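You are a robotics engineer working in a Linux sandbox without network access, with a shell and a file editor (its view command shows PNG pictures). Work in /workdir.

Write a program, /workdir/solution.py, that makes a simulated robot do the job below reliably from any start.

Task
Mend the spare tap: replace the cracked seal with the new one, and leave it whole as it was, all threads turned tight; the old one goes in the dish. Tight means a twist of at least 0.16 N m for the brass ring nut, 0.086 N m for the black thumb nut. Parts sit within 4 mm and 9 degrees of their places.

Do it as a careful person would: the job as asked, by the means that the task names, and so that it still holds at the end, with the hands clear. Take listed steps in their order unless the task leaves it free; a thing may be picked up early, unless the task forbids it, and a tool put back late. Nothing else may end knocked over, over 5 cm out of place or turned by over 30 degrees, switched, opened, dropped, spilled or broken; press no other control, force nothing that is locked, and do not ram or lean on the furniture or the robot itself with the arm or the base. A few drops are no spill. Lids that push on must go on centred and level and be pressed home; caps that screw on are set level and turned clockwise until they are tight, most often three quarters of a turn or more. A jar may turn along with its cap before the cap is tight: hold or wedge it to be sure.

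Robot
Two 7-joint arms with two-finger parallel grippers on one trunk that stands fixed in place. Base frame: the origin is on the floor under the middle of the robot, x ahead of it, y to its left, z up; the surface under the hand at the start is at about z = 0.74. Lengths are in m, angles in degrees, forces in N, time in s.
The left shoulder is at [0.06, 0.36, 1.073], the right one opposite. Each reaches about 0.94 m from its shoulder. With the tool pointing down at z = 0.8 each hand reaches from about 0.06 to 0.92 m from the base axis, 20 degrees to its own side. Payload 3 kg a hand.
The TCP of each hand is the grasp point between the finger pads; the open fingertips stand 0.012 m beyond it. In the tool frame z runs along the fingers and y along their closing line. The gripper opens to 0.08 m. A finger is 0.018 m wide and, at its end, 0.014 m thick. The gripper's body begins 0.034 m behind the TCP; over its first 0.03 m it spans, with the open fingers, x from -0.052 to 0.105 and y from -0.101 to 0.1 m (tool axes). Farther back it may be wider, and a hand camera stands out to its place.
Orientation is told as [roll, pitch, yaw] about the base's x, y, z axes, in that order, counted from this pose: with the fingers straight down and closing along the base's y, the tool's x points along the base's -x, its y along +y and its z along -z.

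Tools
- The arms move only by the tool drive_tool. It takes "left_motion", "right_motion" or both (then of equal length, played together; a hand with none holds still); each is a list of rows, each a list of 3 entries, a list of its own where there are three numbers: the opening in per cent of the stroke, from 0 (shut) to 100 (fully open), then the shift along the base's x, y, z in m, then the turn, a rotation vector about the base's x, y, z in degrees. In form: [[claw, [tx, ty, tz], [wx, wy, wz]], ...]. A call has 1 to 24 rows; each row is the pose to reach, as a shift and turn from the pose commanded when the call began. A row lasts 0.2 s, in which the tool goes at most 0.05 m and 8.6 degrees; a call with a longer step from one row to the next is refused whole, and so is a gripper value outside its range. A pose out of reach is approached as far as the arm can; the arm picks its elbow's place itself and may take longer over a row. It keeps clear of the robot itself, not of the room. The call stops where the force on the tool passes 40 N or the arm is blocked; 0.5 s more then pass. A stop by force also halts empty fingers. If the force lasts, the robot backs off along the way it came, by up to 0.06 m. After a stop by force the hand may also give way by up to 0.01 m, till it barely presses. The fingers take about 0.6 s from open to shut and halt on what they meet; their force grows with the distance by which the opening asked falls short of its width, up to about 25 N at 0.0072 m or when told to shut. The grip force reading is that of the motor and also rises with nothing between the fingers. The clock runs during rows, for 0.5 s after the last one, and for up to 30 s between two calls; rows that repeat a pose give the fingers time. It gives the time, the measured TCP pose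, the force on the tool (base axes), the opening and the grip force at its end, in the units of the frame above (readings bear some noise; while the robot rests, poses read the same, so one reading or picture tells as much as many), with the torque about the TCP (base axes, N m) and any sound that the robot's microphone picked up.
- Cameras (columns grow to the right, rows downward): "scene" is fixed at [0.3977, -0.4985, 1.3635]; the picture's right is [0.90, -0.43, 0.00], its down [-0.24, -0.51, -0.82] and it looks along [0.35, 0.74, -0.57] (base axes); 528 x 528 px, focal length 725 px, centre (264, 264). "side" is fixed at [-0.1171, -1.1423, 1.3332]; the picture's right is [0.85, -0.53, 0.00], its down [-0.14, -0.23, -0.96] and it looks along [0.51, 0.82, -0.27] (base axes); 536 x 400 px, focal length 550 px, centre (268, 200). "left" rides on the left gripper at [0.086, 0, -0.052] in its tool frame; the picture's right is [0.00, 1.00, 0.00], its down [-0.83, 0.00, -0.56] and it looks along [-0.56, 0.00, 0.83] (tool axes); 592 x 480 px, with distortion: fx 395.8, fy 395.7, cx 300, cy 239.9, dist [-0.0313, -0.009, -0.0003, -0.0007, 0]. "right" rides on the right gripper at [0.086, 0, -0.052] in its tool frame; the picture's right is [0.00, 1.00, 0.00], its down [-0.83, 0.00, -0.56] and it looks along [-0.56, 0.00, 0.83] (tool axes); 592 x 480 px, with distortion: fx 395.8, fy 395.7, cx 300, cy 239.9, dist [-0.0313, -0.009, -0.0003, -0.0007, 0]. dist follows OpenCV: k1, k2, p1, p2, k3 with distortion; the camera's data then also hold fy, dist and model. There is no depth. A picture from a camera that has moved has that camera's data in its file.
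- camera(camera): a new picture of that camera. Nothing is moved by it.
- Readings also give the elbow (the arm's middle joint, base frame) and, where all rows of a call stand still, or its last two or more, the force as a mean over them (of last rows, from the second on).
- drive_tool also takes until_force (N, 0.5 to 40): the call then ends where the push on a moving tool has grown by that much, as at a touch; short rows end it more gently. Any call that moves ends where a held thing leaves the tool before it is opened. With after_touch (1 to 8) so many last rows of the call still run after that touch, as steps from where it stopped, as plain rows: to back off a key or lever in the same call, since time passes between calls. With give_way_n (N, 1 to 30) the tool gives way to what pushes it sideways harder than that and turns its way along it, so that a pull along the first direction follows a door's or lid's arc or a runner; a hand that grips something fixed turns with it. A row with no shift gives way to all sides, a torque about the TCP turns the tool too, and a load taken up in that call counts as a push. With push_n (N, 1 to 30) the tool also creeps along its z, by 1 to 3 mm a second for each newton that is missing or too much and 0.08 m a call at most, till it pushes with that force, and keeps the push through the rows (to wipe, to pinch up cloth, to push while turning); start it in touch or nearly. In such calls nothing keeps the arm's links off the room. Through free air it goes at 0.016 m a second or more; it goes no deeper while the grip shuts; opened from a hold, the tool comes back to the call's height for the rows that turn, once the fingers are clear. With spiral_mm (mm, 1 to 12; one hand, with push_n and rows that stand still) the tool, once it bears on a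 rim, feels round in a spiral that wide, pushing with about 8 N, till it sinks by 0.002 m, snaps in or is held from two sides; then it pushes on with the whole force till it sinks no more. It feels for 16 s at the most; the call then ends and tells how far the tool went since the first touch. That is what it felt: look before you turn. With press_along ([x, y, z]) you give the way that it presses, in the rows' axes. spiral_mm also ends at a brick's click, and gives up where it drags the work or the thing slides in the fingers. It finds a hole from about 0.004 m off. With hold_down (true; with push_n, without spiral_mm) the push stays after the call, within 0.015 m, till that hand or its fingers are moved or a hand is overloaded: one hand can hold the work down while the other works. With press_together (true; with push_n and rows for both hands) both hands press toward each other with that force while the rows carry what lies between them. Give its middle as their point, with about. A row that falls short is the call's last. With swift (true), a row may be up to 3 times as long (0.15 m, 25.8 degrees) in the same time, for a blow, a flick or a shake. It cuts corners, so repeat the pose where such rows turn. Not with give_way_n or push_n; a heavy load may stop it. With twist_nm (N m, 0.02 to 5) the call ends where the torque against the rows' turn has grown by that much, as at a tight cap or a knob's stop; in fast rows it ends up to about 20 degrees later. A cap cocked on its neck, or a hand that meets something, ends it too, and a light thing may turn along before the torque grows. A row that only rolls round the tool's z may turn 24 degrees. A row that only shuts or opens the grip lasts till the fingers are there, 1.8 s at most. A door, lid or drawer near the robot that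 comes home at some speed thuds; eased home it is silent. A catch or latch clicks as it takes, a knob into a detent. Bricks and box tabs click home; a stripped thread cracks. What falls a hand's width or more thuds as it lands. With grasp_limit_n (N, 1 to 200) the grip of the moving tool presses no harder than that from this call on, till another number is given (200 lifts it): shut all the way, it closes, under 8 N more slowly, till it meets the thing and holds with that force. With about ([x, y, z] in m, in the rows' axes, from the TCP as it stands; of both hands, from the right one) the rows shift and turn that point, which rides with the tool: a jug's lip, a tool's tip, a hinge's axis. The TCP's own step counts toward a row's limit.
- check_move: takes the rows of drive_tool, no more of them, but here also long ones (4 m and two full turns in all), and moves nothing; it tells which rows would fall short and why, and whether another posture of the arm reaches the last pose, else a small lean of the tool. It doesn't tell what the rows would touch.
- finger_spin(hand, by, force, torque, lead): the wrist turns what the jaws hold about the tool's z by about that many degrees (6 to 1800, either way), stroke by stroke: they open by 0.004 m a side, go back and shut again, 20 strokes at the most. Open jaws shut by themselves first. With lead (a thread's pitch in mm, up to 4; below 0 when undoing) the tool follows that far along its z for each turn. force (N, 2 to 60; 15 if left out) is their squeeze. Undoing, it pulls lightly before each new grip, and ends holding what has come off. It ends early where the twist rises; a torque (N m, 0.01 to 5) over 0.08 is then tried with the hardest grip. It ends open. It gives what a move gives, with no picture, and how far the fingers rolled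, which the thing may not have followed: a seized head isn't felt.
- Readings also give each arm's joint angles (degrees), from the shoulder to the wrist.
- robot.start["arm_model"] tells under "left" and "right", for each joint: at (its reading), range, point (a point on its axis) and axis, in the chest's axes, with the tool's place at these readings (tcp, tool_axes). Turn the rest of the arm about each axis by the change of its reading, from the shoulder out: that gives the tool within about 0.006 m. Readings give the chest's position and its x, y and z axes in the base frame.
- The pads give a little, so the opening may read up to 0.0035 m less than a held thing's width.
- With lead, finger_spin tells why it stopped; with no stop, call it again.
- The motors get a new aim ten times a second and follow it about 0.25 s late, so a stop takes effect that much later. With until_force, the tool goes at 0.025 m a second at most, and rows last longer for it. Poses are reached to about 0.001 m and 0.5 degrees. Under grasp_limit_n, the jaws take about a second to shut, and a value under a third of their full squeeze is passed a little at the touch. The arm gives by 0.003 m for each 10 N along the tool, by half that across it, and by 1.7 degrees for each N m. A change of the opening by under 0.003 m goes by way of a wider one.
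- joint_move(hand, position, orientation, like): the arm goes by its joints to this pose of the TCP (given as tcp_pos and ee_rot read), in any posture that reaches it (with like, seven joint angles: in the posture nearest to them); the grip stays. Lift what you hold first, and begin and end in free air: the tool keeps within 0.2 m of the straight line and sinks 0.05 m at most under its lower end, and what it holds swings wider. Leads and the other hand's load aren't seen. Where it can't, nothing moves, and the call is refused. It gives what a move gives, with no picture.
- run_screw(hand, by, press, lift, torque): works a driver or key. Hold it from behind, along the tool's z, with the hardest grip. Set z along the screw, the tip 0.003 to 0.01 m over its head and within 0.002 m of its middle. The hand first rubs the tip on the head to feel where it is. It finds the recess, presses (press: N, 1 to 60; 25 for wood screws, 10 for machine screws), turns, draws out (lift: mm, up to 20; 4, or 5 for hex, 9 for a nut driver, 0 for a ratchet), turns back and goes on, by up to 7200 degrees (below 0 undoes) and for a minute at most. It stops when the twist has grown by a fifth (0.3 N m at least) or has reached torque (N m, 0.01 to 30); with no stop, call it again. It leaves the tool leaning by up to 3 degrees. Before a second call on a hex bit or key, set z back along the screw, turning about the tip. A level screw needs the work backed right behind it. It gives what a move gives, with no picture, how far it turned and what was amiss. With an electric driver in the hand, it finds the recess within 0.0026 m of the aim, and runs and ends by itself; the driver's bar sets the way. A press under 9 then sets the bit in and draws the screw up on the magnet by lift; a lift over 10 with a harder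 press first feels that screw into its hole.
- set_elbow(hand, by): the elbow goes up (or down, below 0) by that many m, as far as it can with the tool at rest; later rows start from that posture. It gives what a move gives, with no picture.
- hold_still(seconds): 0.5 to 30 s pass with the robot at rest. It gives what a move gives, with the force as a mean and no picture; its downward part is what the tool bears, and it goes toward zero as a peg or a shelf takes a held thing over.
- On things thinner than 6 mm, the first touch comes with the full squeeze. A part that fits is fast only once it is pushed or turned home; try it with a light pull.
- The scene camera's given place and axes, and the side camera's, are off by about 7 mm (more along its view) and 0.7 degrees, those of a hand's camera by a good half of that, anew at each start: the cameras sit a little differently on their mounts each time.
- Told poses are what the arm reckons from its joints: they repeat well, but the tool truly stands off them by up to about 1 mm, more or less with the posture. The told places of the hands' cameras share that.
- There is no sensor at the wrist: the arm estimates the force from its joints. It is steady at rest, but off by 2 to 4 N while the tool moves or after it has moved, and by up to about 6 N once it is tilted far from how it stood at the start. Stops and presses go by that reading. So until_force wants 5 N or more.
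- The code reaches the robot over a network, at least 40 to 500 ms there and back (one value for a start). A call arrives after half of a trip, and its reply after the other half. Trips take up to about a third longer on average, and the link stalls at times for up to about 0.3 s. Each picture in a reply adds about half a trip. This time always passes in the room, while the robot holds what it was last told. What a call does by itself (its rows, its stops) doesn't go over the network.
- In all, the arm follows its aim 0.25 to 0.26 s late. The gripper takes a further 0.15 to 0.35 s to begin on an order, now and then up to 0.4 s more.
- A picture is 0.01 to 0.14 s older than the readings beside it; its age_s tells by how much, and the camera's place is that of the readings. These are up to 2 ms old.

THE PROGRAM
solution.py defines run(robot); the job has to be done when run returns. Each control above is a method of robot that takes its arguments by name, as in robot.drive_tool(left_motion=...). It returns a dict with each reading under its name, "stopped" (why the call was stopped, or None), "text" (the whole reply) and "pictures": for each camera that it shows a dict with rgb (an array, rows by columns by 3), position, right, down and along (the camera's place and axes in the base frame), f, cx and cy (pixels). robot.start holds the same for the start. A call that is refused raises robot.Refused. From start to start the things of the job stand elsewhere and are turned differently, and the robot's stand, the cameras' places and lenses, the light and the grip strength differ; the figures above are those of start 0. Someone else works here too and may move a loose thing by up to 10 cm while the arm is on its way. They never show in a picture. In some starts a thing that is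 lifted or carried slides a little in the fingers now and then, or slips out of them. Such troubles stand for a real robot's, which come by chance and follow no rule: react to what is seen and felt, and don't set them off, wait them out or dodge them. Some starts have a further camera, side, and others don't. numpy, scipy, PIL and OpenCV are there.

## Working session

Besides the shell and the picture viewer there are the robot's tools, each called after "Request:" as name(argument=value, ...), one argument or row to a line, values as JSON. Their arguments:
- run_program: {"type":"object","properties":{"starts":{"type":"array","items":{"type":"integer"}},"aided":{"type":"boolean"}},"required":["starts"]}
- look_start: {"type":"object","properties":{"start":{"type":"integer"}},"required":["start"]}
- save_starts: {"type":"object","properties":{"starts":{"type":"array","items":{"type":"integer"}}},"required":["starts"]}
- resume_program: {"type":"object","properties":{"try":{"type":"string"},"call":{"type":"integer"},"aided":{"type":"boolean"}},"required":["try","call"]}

Start 0 reads:
time: 0.0
left_tcp_pos: [0.5147, 0.2997, 1.0813]
left_ee_rot: [0.0, 0.0, 0.0]
left_contact_force: [0.0, 0.0, 0.0]
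left_wrist_torque: [0.0, 0.0, 0.0]
left_grip_width: 0.08
left_gripper_force: 0.0
left_joint angles: [2.7, -15.7, 4.6, 134.3, 1.5, 61.5, 6.4]
left_elbow: [0.053, 0.354, 1.3991]
right_tcp_pos: [0.5975, -0.1289, 1.1393]
right_ee_rot: [0.0, 0.0, 0.0]
right_contact_force: [0.0, 0.0, 0.0]
right_wrist_torque: [0.0, 0.0, 0.0]
right_grip_width: 0.08
right_gripper_force: 0.0
right_joint angles: [18.5, 4.3, 5.0, 103.0, -0.4, 72.7, 23.5]
right_elbow: [0.1582, -0.32, 1.3819]
chest position: [-0.0, 0.0001, 1.0729]
chest axes: [[1.0, 0.0, 0.0], [0.0, 1.0, 0.0], [0.0, 0.0, 1.0]]
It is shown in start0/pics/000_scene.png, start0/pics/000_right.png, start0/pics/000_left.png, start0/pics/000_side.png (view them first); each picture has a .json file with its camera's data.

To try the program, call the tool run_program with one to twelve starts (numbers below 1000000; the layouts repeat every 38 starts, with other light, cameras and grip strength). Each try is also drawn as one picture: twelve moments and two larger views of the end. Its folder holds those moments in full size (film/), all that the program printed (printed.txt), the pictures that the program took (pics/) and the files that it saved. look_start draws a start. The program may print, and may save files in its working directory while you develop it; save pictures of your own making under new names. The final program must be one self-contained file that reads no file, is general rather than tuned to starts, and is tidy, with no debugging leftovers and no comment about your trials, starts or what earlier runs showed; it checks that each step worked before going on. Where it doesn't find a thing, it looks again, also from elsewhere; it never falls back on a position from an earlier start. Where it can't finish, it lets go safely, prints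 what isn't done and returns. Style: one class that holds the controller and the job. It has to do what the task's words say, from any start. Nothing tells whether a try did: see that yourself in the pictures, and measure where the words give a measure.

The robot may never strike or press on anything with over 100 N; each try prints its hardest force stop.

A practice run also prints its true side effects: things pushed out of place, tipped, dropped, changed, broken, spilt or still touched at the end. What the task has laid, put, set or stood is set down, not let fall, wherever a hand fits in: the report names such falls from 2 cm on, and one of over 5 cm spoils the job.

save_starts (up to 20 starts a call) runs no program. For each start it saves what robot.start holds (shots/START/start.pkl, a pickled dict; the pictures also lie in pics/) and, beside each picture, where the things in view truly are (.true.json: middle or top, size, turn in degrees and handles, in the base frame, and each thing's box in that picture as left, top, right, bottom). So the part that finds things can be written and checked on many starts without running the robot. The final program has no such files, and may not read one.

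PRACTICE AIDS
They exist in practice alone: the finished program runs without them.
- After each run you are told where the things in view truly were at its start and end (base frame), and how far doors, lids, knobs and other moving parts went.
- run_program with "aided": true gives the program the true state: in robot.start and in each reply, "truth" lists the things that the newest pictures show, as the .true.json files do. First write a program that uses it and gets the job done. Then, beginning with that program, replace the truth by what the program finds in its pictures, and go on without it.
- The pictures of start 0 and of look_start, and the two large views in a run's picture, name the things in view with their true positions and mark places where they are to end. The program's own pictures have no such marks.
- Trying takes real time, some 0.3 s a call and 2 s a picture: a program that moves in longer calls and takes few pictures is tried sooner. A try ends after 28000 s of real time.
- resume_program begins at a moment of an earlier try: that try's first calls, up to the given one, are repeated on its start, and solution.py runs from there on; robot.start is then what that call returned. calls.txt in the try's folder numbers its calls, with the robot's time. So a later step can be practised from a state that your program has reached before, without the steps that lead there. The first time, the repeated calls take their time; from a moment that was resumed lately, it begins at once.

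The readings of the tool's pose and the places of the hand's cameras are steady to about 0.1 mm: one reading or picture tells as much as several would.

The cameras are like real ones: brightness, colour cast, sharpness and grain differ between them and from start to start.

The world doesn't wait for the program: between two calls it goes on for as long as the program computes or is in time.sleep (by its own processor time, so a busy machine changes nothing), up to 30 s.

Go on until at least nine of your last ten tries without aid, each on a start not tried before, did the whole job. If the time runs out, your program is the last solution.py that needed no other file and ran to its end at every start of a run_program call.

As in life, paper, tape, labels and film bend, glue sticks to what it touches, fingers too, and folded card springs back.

```bash
cd /workdir; ls -laR . | head -50; cat start0/pics/*.json; nproc; free -g; python3 -c "import cv2, scipy, numpy; print(cv2.__version__, scipy.__version__, numpy.__version__)"; pip list 2>/dev/null
```

```text
.:
total 16
drwxr-xr-x  4 agent agent 4096 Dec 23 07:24 .
drwxr-xr-x 22 root  root  4096 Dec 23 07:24 ..
drwxr-xr-x  2 agent agent 4096 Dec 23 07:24 pics
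drwxr-xr-x  3 agent agent 4096 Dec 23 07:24 start0

./pics:
total 8
drwxr-xr-x 2 agent agent 4096 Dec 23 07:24 .
drwxr-xr-x 4 agent agent 4096 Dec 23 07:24 ..

./start0:
total 12
drwxr-xr-x 3 agent agent 4096 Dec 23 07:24 .
drwxr-xr-x 4 agent agent 4096 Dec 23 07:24 ..
drwxr-xr-x 2 agent agent 4096 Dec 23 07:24 pics

./start0/pics:
total 1436
drwxr-xr-x 2 agent agent   4096 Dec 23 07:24 .
drwxr-xr-x 3 agent agent   4096 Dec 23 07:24 ..
-rw-r--r-- 1 agent agent    277 Jan  1  1970 000_left.json
-rw-r--r-- 1 agent agent 312507 Jan  1  1970 000_left.png
-rw-r--r-- 1 agent agent    275 Jan  1  1970 000_right.json
-rw-r--r-- 1 agent agent 381461 Jan  1  1970 000_right.png
-rw-r--r-- 1 agent agent    199 Jan  1  1970 000_scene.json
-rw-r--r-- 1 agent agent 377333 Jan  1  1970 000_scene.png
-rw-r--r-- 1 agent agent    199 Jan  1  1970 000_side.json
-rw-r--r-- 1 agent agent 362280 Jan  1  1970 000_side.png
{"position": [0.4281, 0.3002, 1.1334], "right": [-0.0003, 1.0, -0.0005], "down": [0.8268, 0.0005, 0.5624], "along": [0.5624, -0.0003, -0.8268], "f": 395.8, "cx": 300.0, "cy": 239.9, "fy": 395.7, "dist": [-0.0313, -0.009, -0.0003, -0.0007, 0], "model": "radial", "age_s": 0.021}{"position": [0.511, -0.129, 1.1915], "right": [0.0007, 1.0, 0.0003], "down": [0.8265, -0.0008, 0.5628], "along": [0.5628, -0.0001, -0.8265], "f": 395.8, "cx": 300.0, "cy": 239.9, "fy": 395.7, "dist": [-0.0313, -0.009, -0.0003, -0.0007, 0], "model": "radial", "age_s": 0.036}{"position": [0.3977, -0.4985, 1.3635], "right": [0.9048, -0.4259, 0.0], "down": [-0.2422, -0.5145, -0.8226], "along": [0.3503, 0.7443, -0.5686], "f": 725.3, "cx": 264.0, "cy": 264.0, "age_s": 0.095}{"position": [-0.1171, -1.1423, 1.3332], "right": [0.851, -0.5251, 0.0], "down": [-0.1419, -0.2299, -0.9628], "along": [0.5056, 0.8194, -0.2701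], "f": 549.5, "cx": 268.0, "cy": 200.0, "age_s": 0.059}2
               total        used        free      shared  buff/cache   available
Mem:               3           0           3           0           0           3
Swap:              0           0           0
4.12.0 1.16.1 2.3.5
```

View /workdir/start0/pics/000_scene.png

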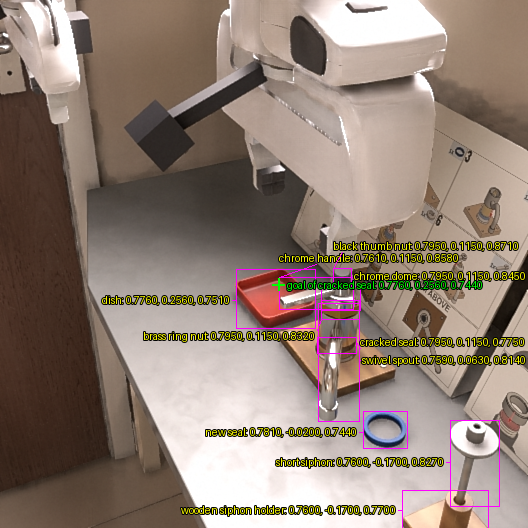

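View /workdir/start0/pics/000_right.png

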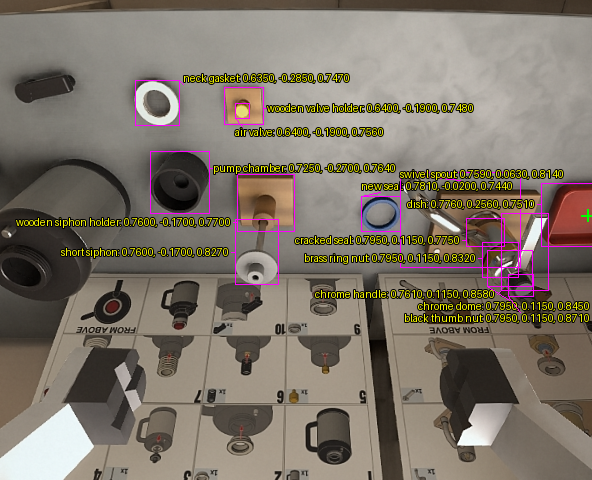

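View /workdir/start0/pics/000_left.png

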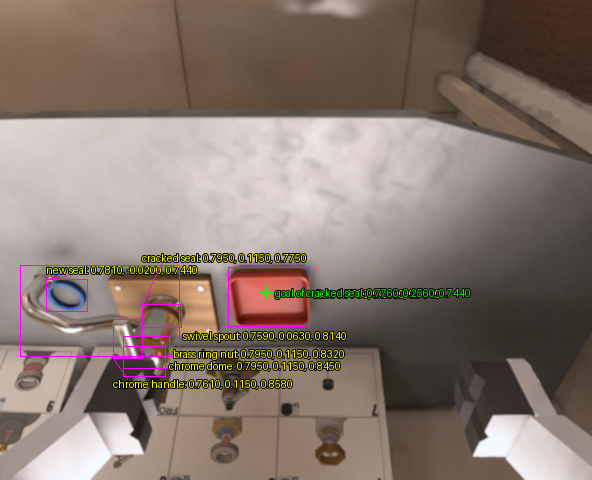

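View /workdir/start0/pics/000_side.png

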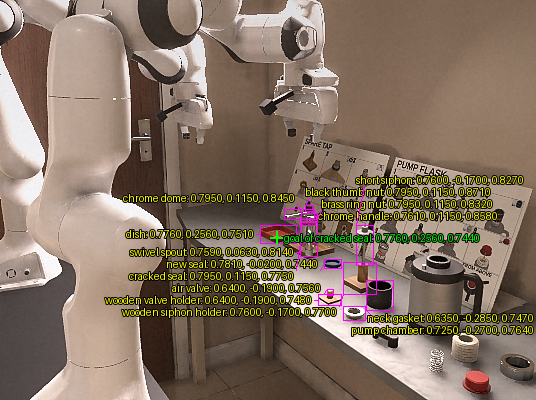

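Request:
save_starts(
  starts=[0,1,2,3,4,5,6,7,8,9,10,11,12,13,14,15,16,17,18,19],
)

```text
shots/0: start.pkl, pics/000_scene.true.json, pics/000_right.true.json, pics/000_left.true.json, pics/000_side.true.json
shots/1: start.pkl, pics/000_scene.true.json, pics/000_right.true.json, pics/000_left.true.json, pics/000_side.true.json
shots/2: start.pkl, pics/000_scene.true.json, pics/000_right.true.json, pics/000_left.true.json, pics/000_side.true.json
shots/3: start.pkl, pics/000_scene.true.json, pics/000_right.true.json, pics/000_left.true.json, pics/000_side.true.json
shots/4: start.pkl, pics/000_scene.true.json, pics/000_right.true.json, pics/000_left.true.json, pics/000_side.true.json
shots/5: start.pkl, pics/000_scene.true.json, pics/000_right.true.json, pics/000_left.true.json, pics/000_side.true.json
shots/6: start.pkl, pics/000_scene.true.json, pics/000_right.true.json, pics/000_left.true.json, pics/000_side.true.json
shots/7: start.pkl, pics/000_scene.true.json, pics/000_right.true.json, pics/000_left.true.json, pics/000_side.true.json
shots/8: start.pkl, pics/000_scene.true.json, pics/000_right.true.json, pics/000_left.true.json, pics/000_side.true.json
shots/9: start.pkl, pics/000_scene.true.json, pics/000_right.true.json, pics/000_left.true.json, pics/000_side.true.json
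shots/10: start.pkl, pics/000_scene.true.json, pics/000_right.true.json, pics/000_left.true.json, pics/000_side.true.json
shots/11: start.pkl, pics/000_scene.true.json, pics/000_right.true.json, pics/000_left.true.json, pics/000_side.true.json
shots/12: start.pkl, pics/000_scene.true.json, pics/000_right.true.json, pics/000_left.true.json, pics/000_side.true.json
shots/13: start.pkl, pics/000_scene.true.json, pics/000_right.true.json, pics/000_left.true.json, pics/000_side.true.json
shots/14: start.pkl, pics/000_scene.true.json, pics/000_right.true.json, pics/000_left.true.json, pics/000_side.true.json
shots/15: start.pkl, pics/000_scene.true.json, pics/000_right.true.json, pics/000_left.true.json, pics/000_side.true.json
shots/16: start.pkl, pics/000_scene.true.json, pics/000_right.true.json, pics/000_left.true.json, pics/000_side.true.json
shots/17: start.pkl, pics/000_scene.true.json, pics/000_right.true.json, pics/000_left.true.json, pics/000_side.true.json
shots/18: start.pkl, pics/000_scene.true.json, pics/000_right.true.json, pics/000_left.true.json, pics/000_side.true.json
shots/19: start.pkl, pics/000_scene.true.json, pics/000_right.true.json, pics/000_left.true.json, pics/000_side.true.json
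```

Request:
look_start(
  start=1,
)

```text
time: 0.0
left_tcp_pos: [0.4626, 0.2597, 1.0647]
left_ee_rot: [0.0, -0.1, 0.0]
left_contact_force: [0.0, 0.0, 0.0]
left_wrist_torque: [0.0, 0.0, 0.0]
left_grip_width: 0.0801
left_gripper_force: 0.0
left_joint angles: [8.5, -22.8, 5.2, 143.4, 2.3, 59.2, 12.1]
left_elbow: [0.012, 0.359, 1.396]
right_tcp_pos: [0.6145, -0.1649, 1.1235]
right_ee_rot: [0.0, 0.0, -0.1]
right_contact_force: [0.0, 0.0, 0.0]
right_wrist_torque: [0.0, 0.0, 0.0]
right_grip_width: 0.0801
right_gripper_force: 0.0
right_joint angles: [14.6, 5.1, 5.0, 104.3, -0.5, 70.6, 19.8]
right_elbow: [0.1651, -0.3248, 1.3802]
chest position: [0.0001, 0.0001, 1.0728]
chest axes: [[1.0, 0.0, 0.0], [0.0, 1.0, 0.0], [0.0, 0.0, 1.0]]
pictures: runs/002_start1/pics/000_scene.png, runs/002_start1/pics/000_right.png, runs/002_start1/pics/000_left.png, runs/002_start1/pics/000_side.png
```

```bash
cd /workdir; ls; ls shots/0 shots/0/pics; for f in shots/0/pics/*.true.json; do echo $f; cat $f; echo; done
```

```text
pics
runs
shots
start0
shots/0:
pics
start.pkl

shots/0/pics:
000_left.json
000_left.png
000_left.true.json
000_right.json
000_right.png
000_right.true.json
000_scene.json
000_scene.png
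000_scene.true.json
000_side.json
000_side.png
000_side.true.json
shots/0/pics/000_left.true.json
{"time_s": 0.0, "things": [{"name": "new seal", "centre": [0.781, -0.02, 0.744], "size": [0.05, 0.05, 0.009], "yaw": -22.0, "tilt": 0, "foot_top_z": [0.74, 0.749], "box": [46, 279, 87, 311]}, {"name": "swivel spout", "centre": [0.759, 0.063, 0.814], "size": [0.176, 0.05, 0.069], "yaw": -125.0, "tilt": 1, "foot_top_z": [0.778, 0.85], "box": [20, 265, 179, 356]}, {"name": "chrome handle", "centre": [0.761, 0.115, 0.858], "size": [0.028, 0.096, 0.012], "yaw": -90.0, "tilt": 0, "foot_top_z": [0.852, 0.864], "box": [113, 319, 142, 358]}, {"name": "brass ring nut", "centre": [0.795, 0.115, 0.832], "size": [0.045, 0.052, 0.012], "yaw": -90.0, "tilt": 0, "foot_top_z": [0.826, 0.838], "box": [123, 336, 169, 368]}, {"name": "chrome dome", "centre": [0.795, 0.115, 0.845], "size": [0.047, 0.047, 0.012], "yaw": -90.0, "tilt": 0, "foot_top_z": [0.838, 0.851], "box": [123, 346, 165, 376]}, {"name": "black thumb nut", "centre": [0.795, 0.115, 0.871], "size": [0.021, 0.021, 0.014], "yaw": -90.0, "tilt": 0, "foot_top_z": [0.864, 0.878]}, {"name": "cracked seal", "centre": [0.795, 0.115, 0.775], "size": [0.05, 0.05, 0.009], "yaw": -90.0, "tilt": 0, "foot_top_z": [0.771, 0.78], "box": [142, 304, 181, 327]}, {"name": "dish inside", "top": [0.776, 0.256, 0.744], "size": [0.09, 0.075], "yaw": -88.0}, {"name": "short siphon", "centre": [0.76, -0.17, 0.827], "size": [0.042, 0.042, 0.146], "yaw": -90.0, "tilt": 0, "foot_top_z": [0.754, 0.9]}, {"name": "air valve", "centre": [0.64, -0.19, 0.756], "size": [0.014, 0.014, 0.019], "yaw": -90.0, "tilt": 0, "foot_top_z": [0.747, 0.766]}, {"name": "wooden valve holder", "centre": [0.64, -0.19, 0.748], "size": [0.04, 0.04, 0.016], "yaw": -90.0, "tilt": 0, "foot_top_z":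 [0.74, 0.756]}, {"name": "wooden siphon holder", "centre": [0.76, -0.17, 0.77], "size": [0.07, 0.07, 0.06], "yaw": -90.0, "tilt": 0, "foot_top_z": [0.74, 0.8]}, {"name": "pump chamber", "centre": [0.725, -0.27, 0.764], "size": [0.058, 0.058, 0.049], "yaw": -90.0, "tilt": 0, "foot_top_z": [0.74, 0.789]}, {"name": "neck gasket", "centre": [0.635, -0.285, 0.747], "size": [0.048, 0.048, 0.014], "yaw": -90.0, "tilt": 0, "foot_top_z": [0.74, 0.754]}, {"name": "dish", "centre": [0.776, 0.256, 0.751], "size": [0.1, 0.085, 0.022], "yaw": -88.0, "tilt": 0, "foot_top_z": [0.74, 0.762], "box": [228, 267, 309, 326]}]}
shots/0/pics/000_right.true.json
{"time_s": 0.0, "things": [{"name": "new seal", "centre": [0.781, -0.02, 0.744], "size": [0.05, 0.05, 0.009], "yaw": -22.0, "tilt": 0, "foot_top_z": [0.74, 0.749], "box": [361, 196, 400, 231]}, {"name": "swivel spout", "centre": [0.759, 0.063, 0.814], "size": [0.176, 0.05, 0.069], "yaw": -125.0, "tilt": 1, "foot_top_z": [0.778, 0.85], "box": [400, 172, 520, 267]}, {"name": "chrome handle", "centre": [0.761, 0.115, 0.858], "size": [0.028, 0.096, 0.012], "yaw": -90.0, "tilt": 0, "foot_top_z": [0.852, 0.864], "box": [501, 213, 548, 290]}, {"name": "brass ring nut", "centre": [0.795, 0.115, 0.832], "size": [0.045, 0.052, 0.012], "yaw": -90.0, "tilt": 0, "foot_top_z": [0.826, 0.838], "box": [482, 242, 518, 277]}, {"name": "chrome dome", "centre": [0.795, 0.115, 0.845], "size": [0.047, 0.047, 0.012], "yaw": -90.0, "tilt": 0, "foot_top_z": [0.838, 0.851], "box": [487, 250, 532, 286]}, {"name": "black thumb nut", "centre": [0.795, 0.115, 0.871], "size": [0.021, 0.021, 0.014], "yaw": -90.0, "tilt": 0, "foot_top_z": [0.864, 0.878], "box": [508, 274, 533, 296]}, {"name": "cracked seal", "centre": [0.795, 0.115, 0.775], "size": [0.05, 0.05, 0.009],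 "yaw": -90.0, "tilt": 0, "foot_top_z": [0.771, 0.78], "box": [466, 218, 504, 246]}, {"name": "dish inside", "top": [0.776, 0.256, 0.744], "size": [0.09, 0.075], "yaw": -88.0}, {"name": "short siphon", "centre": [0.76, -0.17, 0.827], "size": [0.042, 0.042, 0.146], "yaw": -90.0, "tilt": 0, "foot_top_z": [0.754, 0.9], "box": [235, 219, 278, 284]}, {"name": "air valve", "centre": [0.64, -0.19, 0.756], "size": [0.014, 0.014, 0.019], "yaw": -90.0, "tilt": 0, "foot_top_z": [0.747, 0.766], "box": [235, 103, 249, 118]}, {"name": "wooden valve holder", "centre": [0.64, -0.19, 0.748], "size": [0.04, 0.04, 0.016], "yaw": -90.0, "tilt": 0, "foot_top_z": [0.74, 0.756], "box": [224, 87, 263, 124]}, {"name": "wooden siphon holder", "centre": [0.76, -0.17, 0.77], "size": [0.07, 0.07, 0.06], "yaw": -90.0, "tilt": 0, "foot_top_z": [0.74, 0.8], "box": [237, 174, 294, 231]}, {"name": "pump chamber", "centre": [0.725, -0.27, 0.764], "size": [0.058, 0.058, 0.049], "yaw": -90.0, "tilt": 0, "foot_top_z": [0.74, 0.789], "box": [150, 151, 209, 213]}, {"name": "neck gasket", "centre": [0.635, -0.285, 0.747], "size": [0.048, 0.048, 0.014], "yaw": -90.0, "tilt": 0, "foot_top_z": [0.74, 0.754], "box": [135, 80, 179, 125]}, {"name": "dish", "centre": [0.776, 0.256, 0.751], "size": [0.1, 0.085, 0.022], "yaw": -88.0, "tilt": 0, "foot_top_z": [0.74, 0.762], "box": [541, 183, 607, 246]}]}
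shots/0/pics/000_scene.true.json
{"time_s": 0.0, "things": [{"name": "new seal", "centre": [0.781, -0.02, 0.744], "size": [0.05, 0.05, 0.009], "yaw": -22.0, "tilt": 0, "foot_top_z": [0.74, 0.749], "box": [363, 411, 407, 448]}, {"name": "swivel spout", "centre": [0.759, 0.063, 0.814], "size": [0.176, 0.05, 0.069], "yaw": -125.0, "tilt": 1, "foot_top_z": [0.778, 0.85], "box": [318, 303, 359, 421]}, {"name": "chrome handle", "centre": [0.761, 0.115, 0.858], "size": [0.028, 0.096, 0.012], "yaw": -90.0, "tilt": 0, "foot_top_z": [0.852, 0.864], "box": [279, 277, 353, 309]}, {"name": "brass ring nut", "centre": [0.795, 0.115, 0.832], "size": [0.045, 0.052, 0.012], "yaw": -90.0, "tilt": 0, "foot_top_z": [0.826, 0.838], "box": [321, 300, 359, 319]}, {"name": "chrome dome", "centre": [0.795, 0.115, 0.845], "size": [0.047, 0.047, 0.012], "yaw": -90.0, "tilt": 0, "foot_top_z": [0.838, 0.851], "box": [321, 286, 360, 310]}, {"name": "black thumb nut", "centre": [0.795, 0.115, 0.871], "size": [0.021, 0.021, 0.014], "yaw": -90.0, "tilt": 0, "foot_top_z": [0.864, 0.878], "box": [333, 268, 351, 286]}, {"name": "cracked seal", "centre": [0.795, 0.115, 0.775], "size": [0.05, 0.05, 0.009], "yaw": -90.0, "tilt": 0, "foot_top_z": [0.771, 0.78], "box": [317, 337, 356, 353]}, {"name": "dish inside", "top": [0.776, 0.256, 0.744], "size": [0.09, 0.075], "yaw": -88.0}, {"name": "short siphon", "centre": [0.76, -0.17, 0.827], "size": [0.042, 0.042, 0.146], "yaw": -90.0, "tilt": 0, "foot_top_z": [0.754, 0.9], "box": [450, 420, 499, 506]}, {"name": "air valve", "centre": [0.64, -0.19, 0.756], "size": [0.014, 0.014, 0.019], "yaw": -90.0, "tilt": 0, "foot_top_z": [0.747, 0.766]}, {"name": "wooden valve holder", "centre": [0.64, -0.19, 0.748], "size": [0.04, 0.04, 0.016], "yaw": -90.0, "tilt": 0, "foot_top_z":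 [0.74, 0.756]}, {"name": "wooden siphon holder", "centre": [0.76, -0.17, 0.77], "size": [0.07, 0.07, 0.06], "yaw": -90.0, "tilt": 0, "foot_top_z": [0.74, 0.8], "box": [402, 490, 488, 528]}, {"name": "pump chamber", "centre": [0.725, -0.27, 0.764], "size": [0.058, 0.058, 0.049], "yaw": -90.0, "tilt": 0, "foot_top_z": [0.74, 0.789]}, {"name": "neck gasket", "centre": [0.635, -0.285, 0.747], "size": [0.048, 0.048, 0.014], "yaw": -90.0, "tilt": 0, "foot_top_z": [0.74, 0.754]}, {"name": "dish", "centre": [0.776, 0.256, 0.751], "size": [0.1, 0.085, 0.022], "yaw": -88.0, "tilt": 0, "foot_top_z": [0.74, 0.762], "box": [236, 269, 315, 328]}]}
shots/0/pics/000_side.true.json
{"time_s": 0.0, "things": [{"name": "new seal", "centre": [0.781, -0.02, 0.744], "size": [0.05, 0.05, 0.009], "yaw": -22.0, "tilt": 0, "foot_top_z": [0.74, 0.749], "box": [324, 259, 341, 268]}, {"name": "swivel spout", "centre": [0.759, 0.063, 0.814], "size": [0.176, 0.05, 0.069], "yaw": -125.0, "tilt": 1, "foot_top_z": [0.778, 0.85], "box": [300, 222, 317, 256]}, {"name": "chrome handle", "centre": [0.761, 0.115, 0.858], "size": [0.028, 0.096, 0.012], "yaw": -90.0, "tilt": 0, "foot_top_z": [0.852, 0.864], "box": [284, 209, 314, 219]}, {"name": "brass ring nut", "centre": [0.795, 0.115, 0.832], "size": [0.045, 0.052, 0.012], "yaw": -90.0, "tilt": 0, "foot_top_z": [0.826, 0.838], "box": [301, 219, 317, 225]}, {"name": "chrome dome", "centre": [0.795, 0.115, 0.845], "size": [0.047, 0.047, 0.012], "yaw": -90.0, "tilt": 0, "foot_top_z": [0.838, 0.851], "box": [301, 213, 317, 221]}, {"name": "black thumb nut", "centre": [0.795, 0.115, 0.871], "size": [0.021, 0.021, 0.014], "yaw": -90.0, "tilt": 0, "foot_top_z": [0.864, 0.878], "box": [305, 205, 313, 211]}, {"name": "cracked seal", "centre": [0.795, 0.115, 0.775],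 "size": [0.05, 0.05, 0.009], "yaw": -90.0, "tilt": 0, "foot_top_z": [0.771, 0.78], "box": [300, 237, 317, 242]}, {"name": "dish inside", "top": [0.776, 0.256, 0.744], "size": [0.09, 0.075], "yaw": -88.0}, {"name": "short siphon", "centre": [0.76, -0.17, 0.827], "size": [0.042, 0.042, 0.146], "yaw": -90.0, "tilt": 0, "foot_top_z": [0.754, 0.9], "box": [356, 225, 373, 265]}, {"name": "air valve", "centre": [0.64, -0.19, 0.756], "size": [0.014, 0.014, 0.019], "yaw": -90.0, "tilt": 0, "foot_top_z": [0.747, 0.766], "box": [327, 289, 333, 295]}, {"name": "wooden valve holder", "centre": [0.64, -0.19, 0.748], "size": [0.04, 0.04, 0.016], "yaw": -90.0, "tilt": 0, "foot_top_z": [0.74, 0.756], "box": [318, 294, 341, 305]}, {"name": "wooden siphon holder", "centre": [0.76, -0.17, 0.77], "size": [0.07, 0.07, 0.06], "yaw": -90.0, "tilt": 0, "foot_top_z": [0.74, 0.8], "box": [343, 262, 376, 294]}, {"name": "pump chamber", "centre": [0.725, -0.27, 0.764], "size": [0.058, 0.058, 0.049], "yaw": -90.0, "tilt": 0, "foot_top_z": [0.74, 0.789], "box": [366, 280, 393, 310]}, {"name": "neck gasket", "centre": [0.635, -0.285, 0.747], "size": [0.048, 0.048, 0.014], "yaw": -90.0, "tilt": 0, "foot_top_z": [0.74, 0.754], "box": [343, 306, 365, 320]}, {"name": "dish", "centre": [0.776, 0.256, 0.751], "size": [0.1, 0.085, 0.022], "yaw": -88.0, "tilt": 0, "foot_top_z": [0.74, 0.762], "box": [260, 225, 296, 243]}]}
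```

Request:
save_starts(
  starts=[20,21,22,23,24,25,26,27,28,29,30,31,32,33,34,35,36,37],
)

```text
shots/20: start.pkl, pics/000_scene.true.json, pics/000_right.true.json, pics/000_left.true.json, pics/000_side.true.json
shots/21: start.pkl, pics/000_scene.true.json, pics/000_right.true.json, pics/000_left.true.json, pics/000_side.true.json
shots/22: start.pkl, pics/000_scene.true.json, pics/000_right.true.json, pics/000_left.true.json, pics/000_side.true.json
shots/23: start.pkl, pics/000_scene.true.json, pics/000_right.true.json, pics/000_left.true.json, pics/000_side.true.json
shots/24: start.pkl, pics/000_scene.true.json, pics/000_right.true.json, pics/000_left.true.json, pics/000_side.true.json
shots/25: start.pkl, pics/000_scene.true.json, pics/000_right.true.json, pics/000_left.true.json, pics/000_side.true.json
shots/26: start.pkl, pics/000_scene.true.json, pics/000_right.true.json, pics/000_left.true.json, pics/000_side.true.json
shots/27: start.pkl, pics/000_scene.true.json, pics/000_right.true.json, pics/000_left.true.json, pics/000_side.true.json
shots/28: start.pkl, pics/000_scene.true.json, pics/000_right.true.json, pics/000_left.true.json, pics/000_side.true.json
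shots/29: start.pkl, pics/000_scene.true.json, pics/000_right.true.json, pics/000_left.true.json, pics/000_side.true.json
shots/30: start.pkl, pics/000_scene.true.json, pics/000_right.true.json, pics/000_left.true.json, pics/000_side.true.json
shots/31: start.pkl, pics/000_scene.true.json, pics/000_right.true.json, pics/000_left.true.json, pics/000_side.true.json
shots/32: start.pkl, pics/000_scene.true.json, pics/000_right.true.json, pics/000_left.true.json, pics/000_side.true.json
shots/33: start.pkl, pics/000_scene.true.json, pics/000_right.true.json, pics/000_left.true.json, pics/000_side.true.json
shots/34: start.pkl, pics/000_scene.true.json, pics/000_right.true.json, pics/000_left.true.json, pics/000_side.true.json
shots/35: start.pkl, pics/000_scene.true.json, pics/000_right.true.json, pics/000_left.true.json, pics/000_side.true.json
shots/36: start.pkl, pics/000_scene.true.json, pics/000_right.true.json, pics/000_left.true.json, pics/000_side.true.json
shots/37: start.pkl, pics/000_scene.true.json, pics/000_right.true.json, pics/000_left.true.json, pics/000_side.true.json
```

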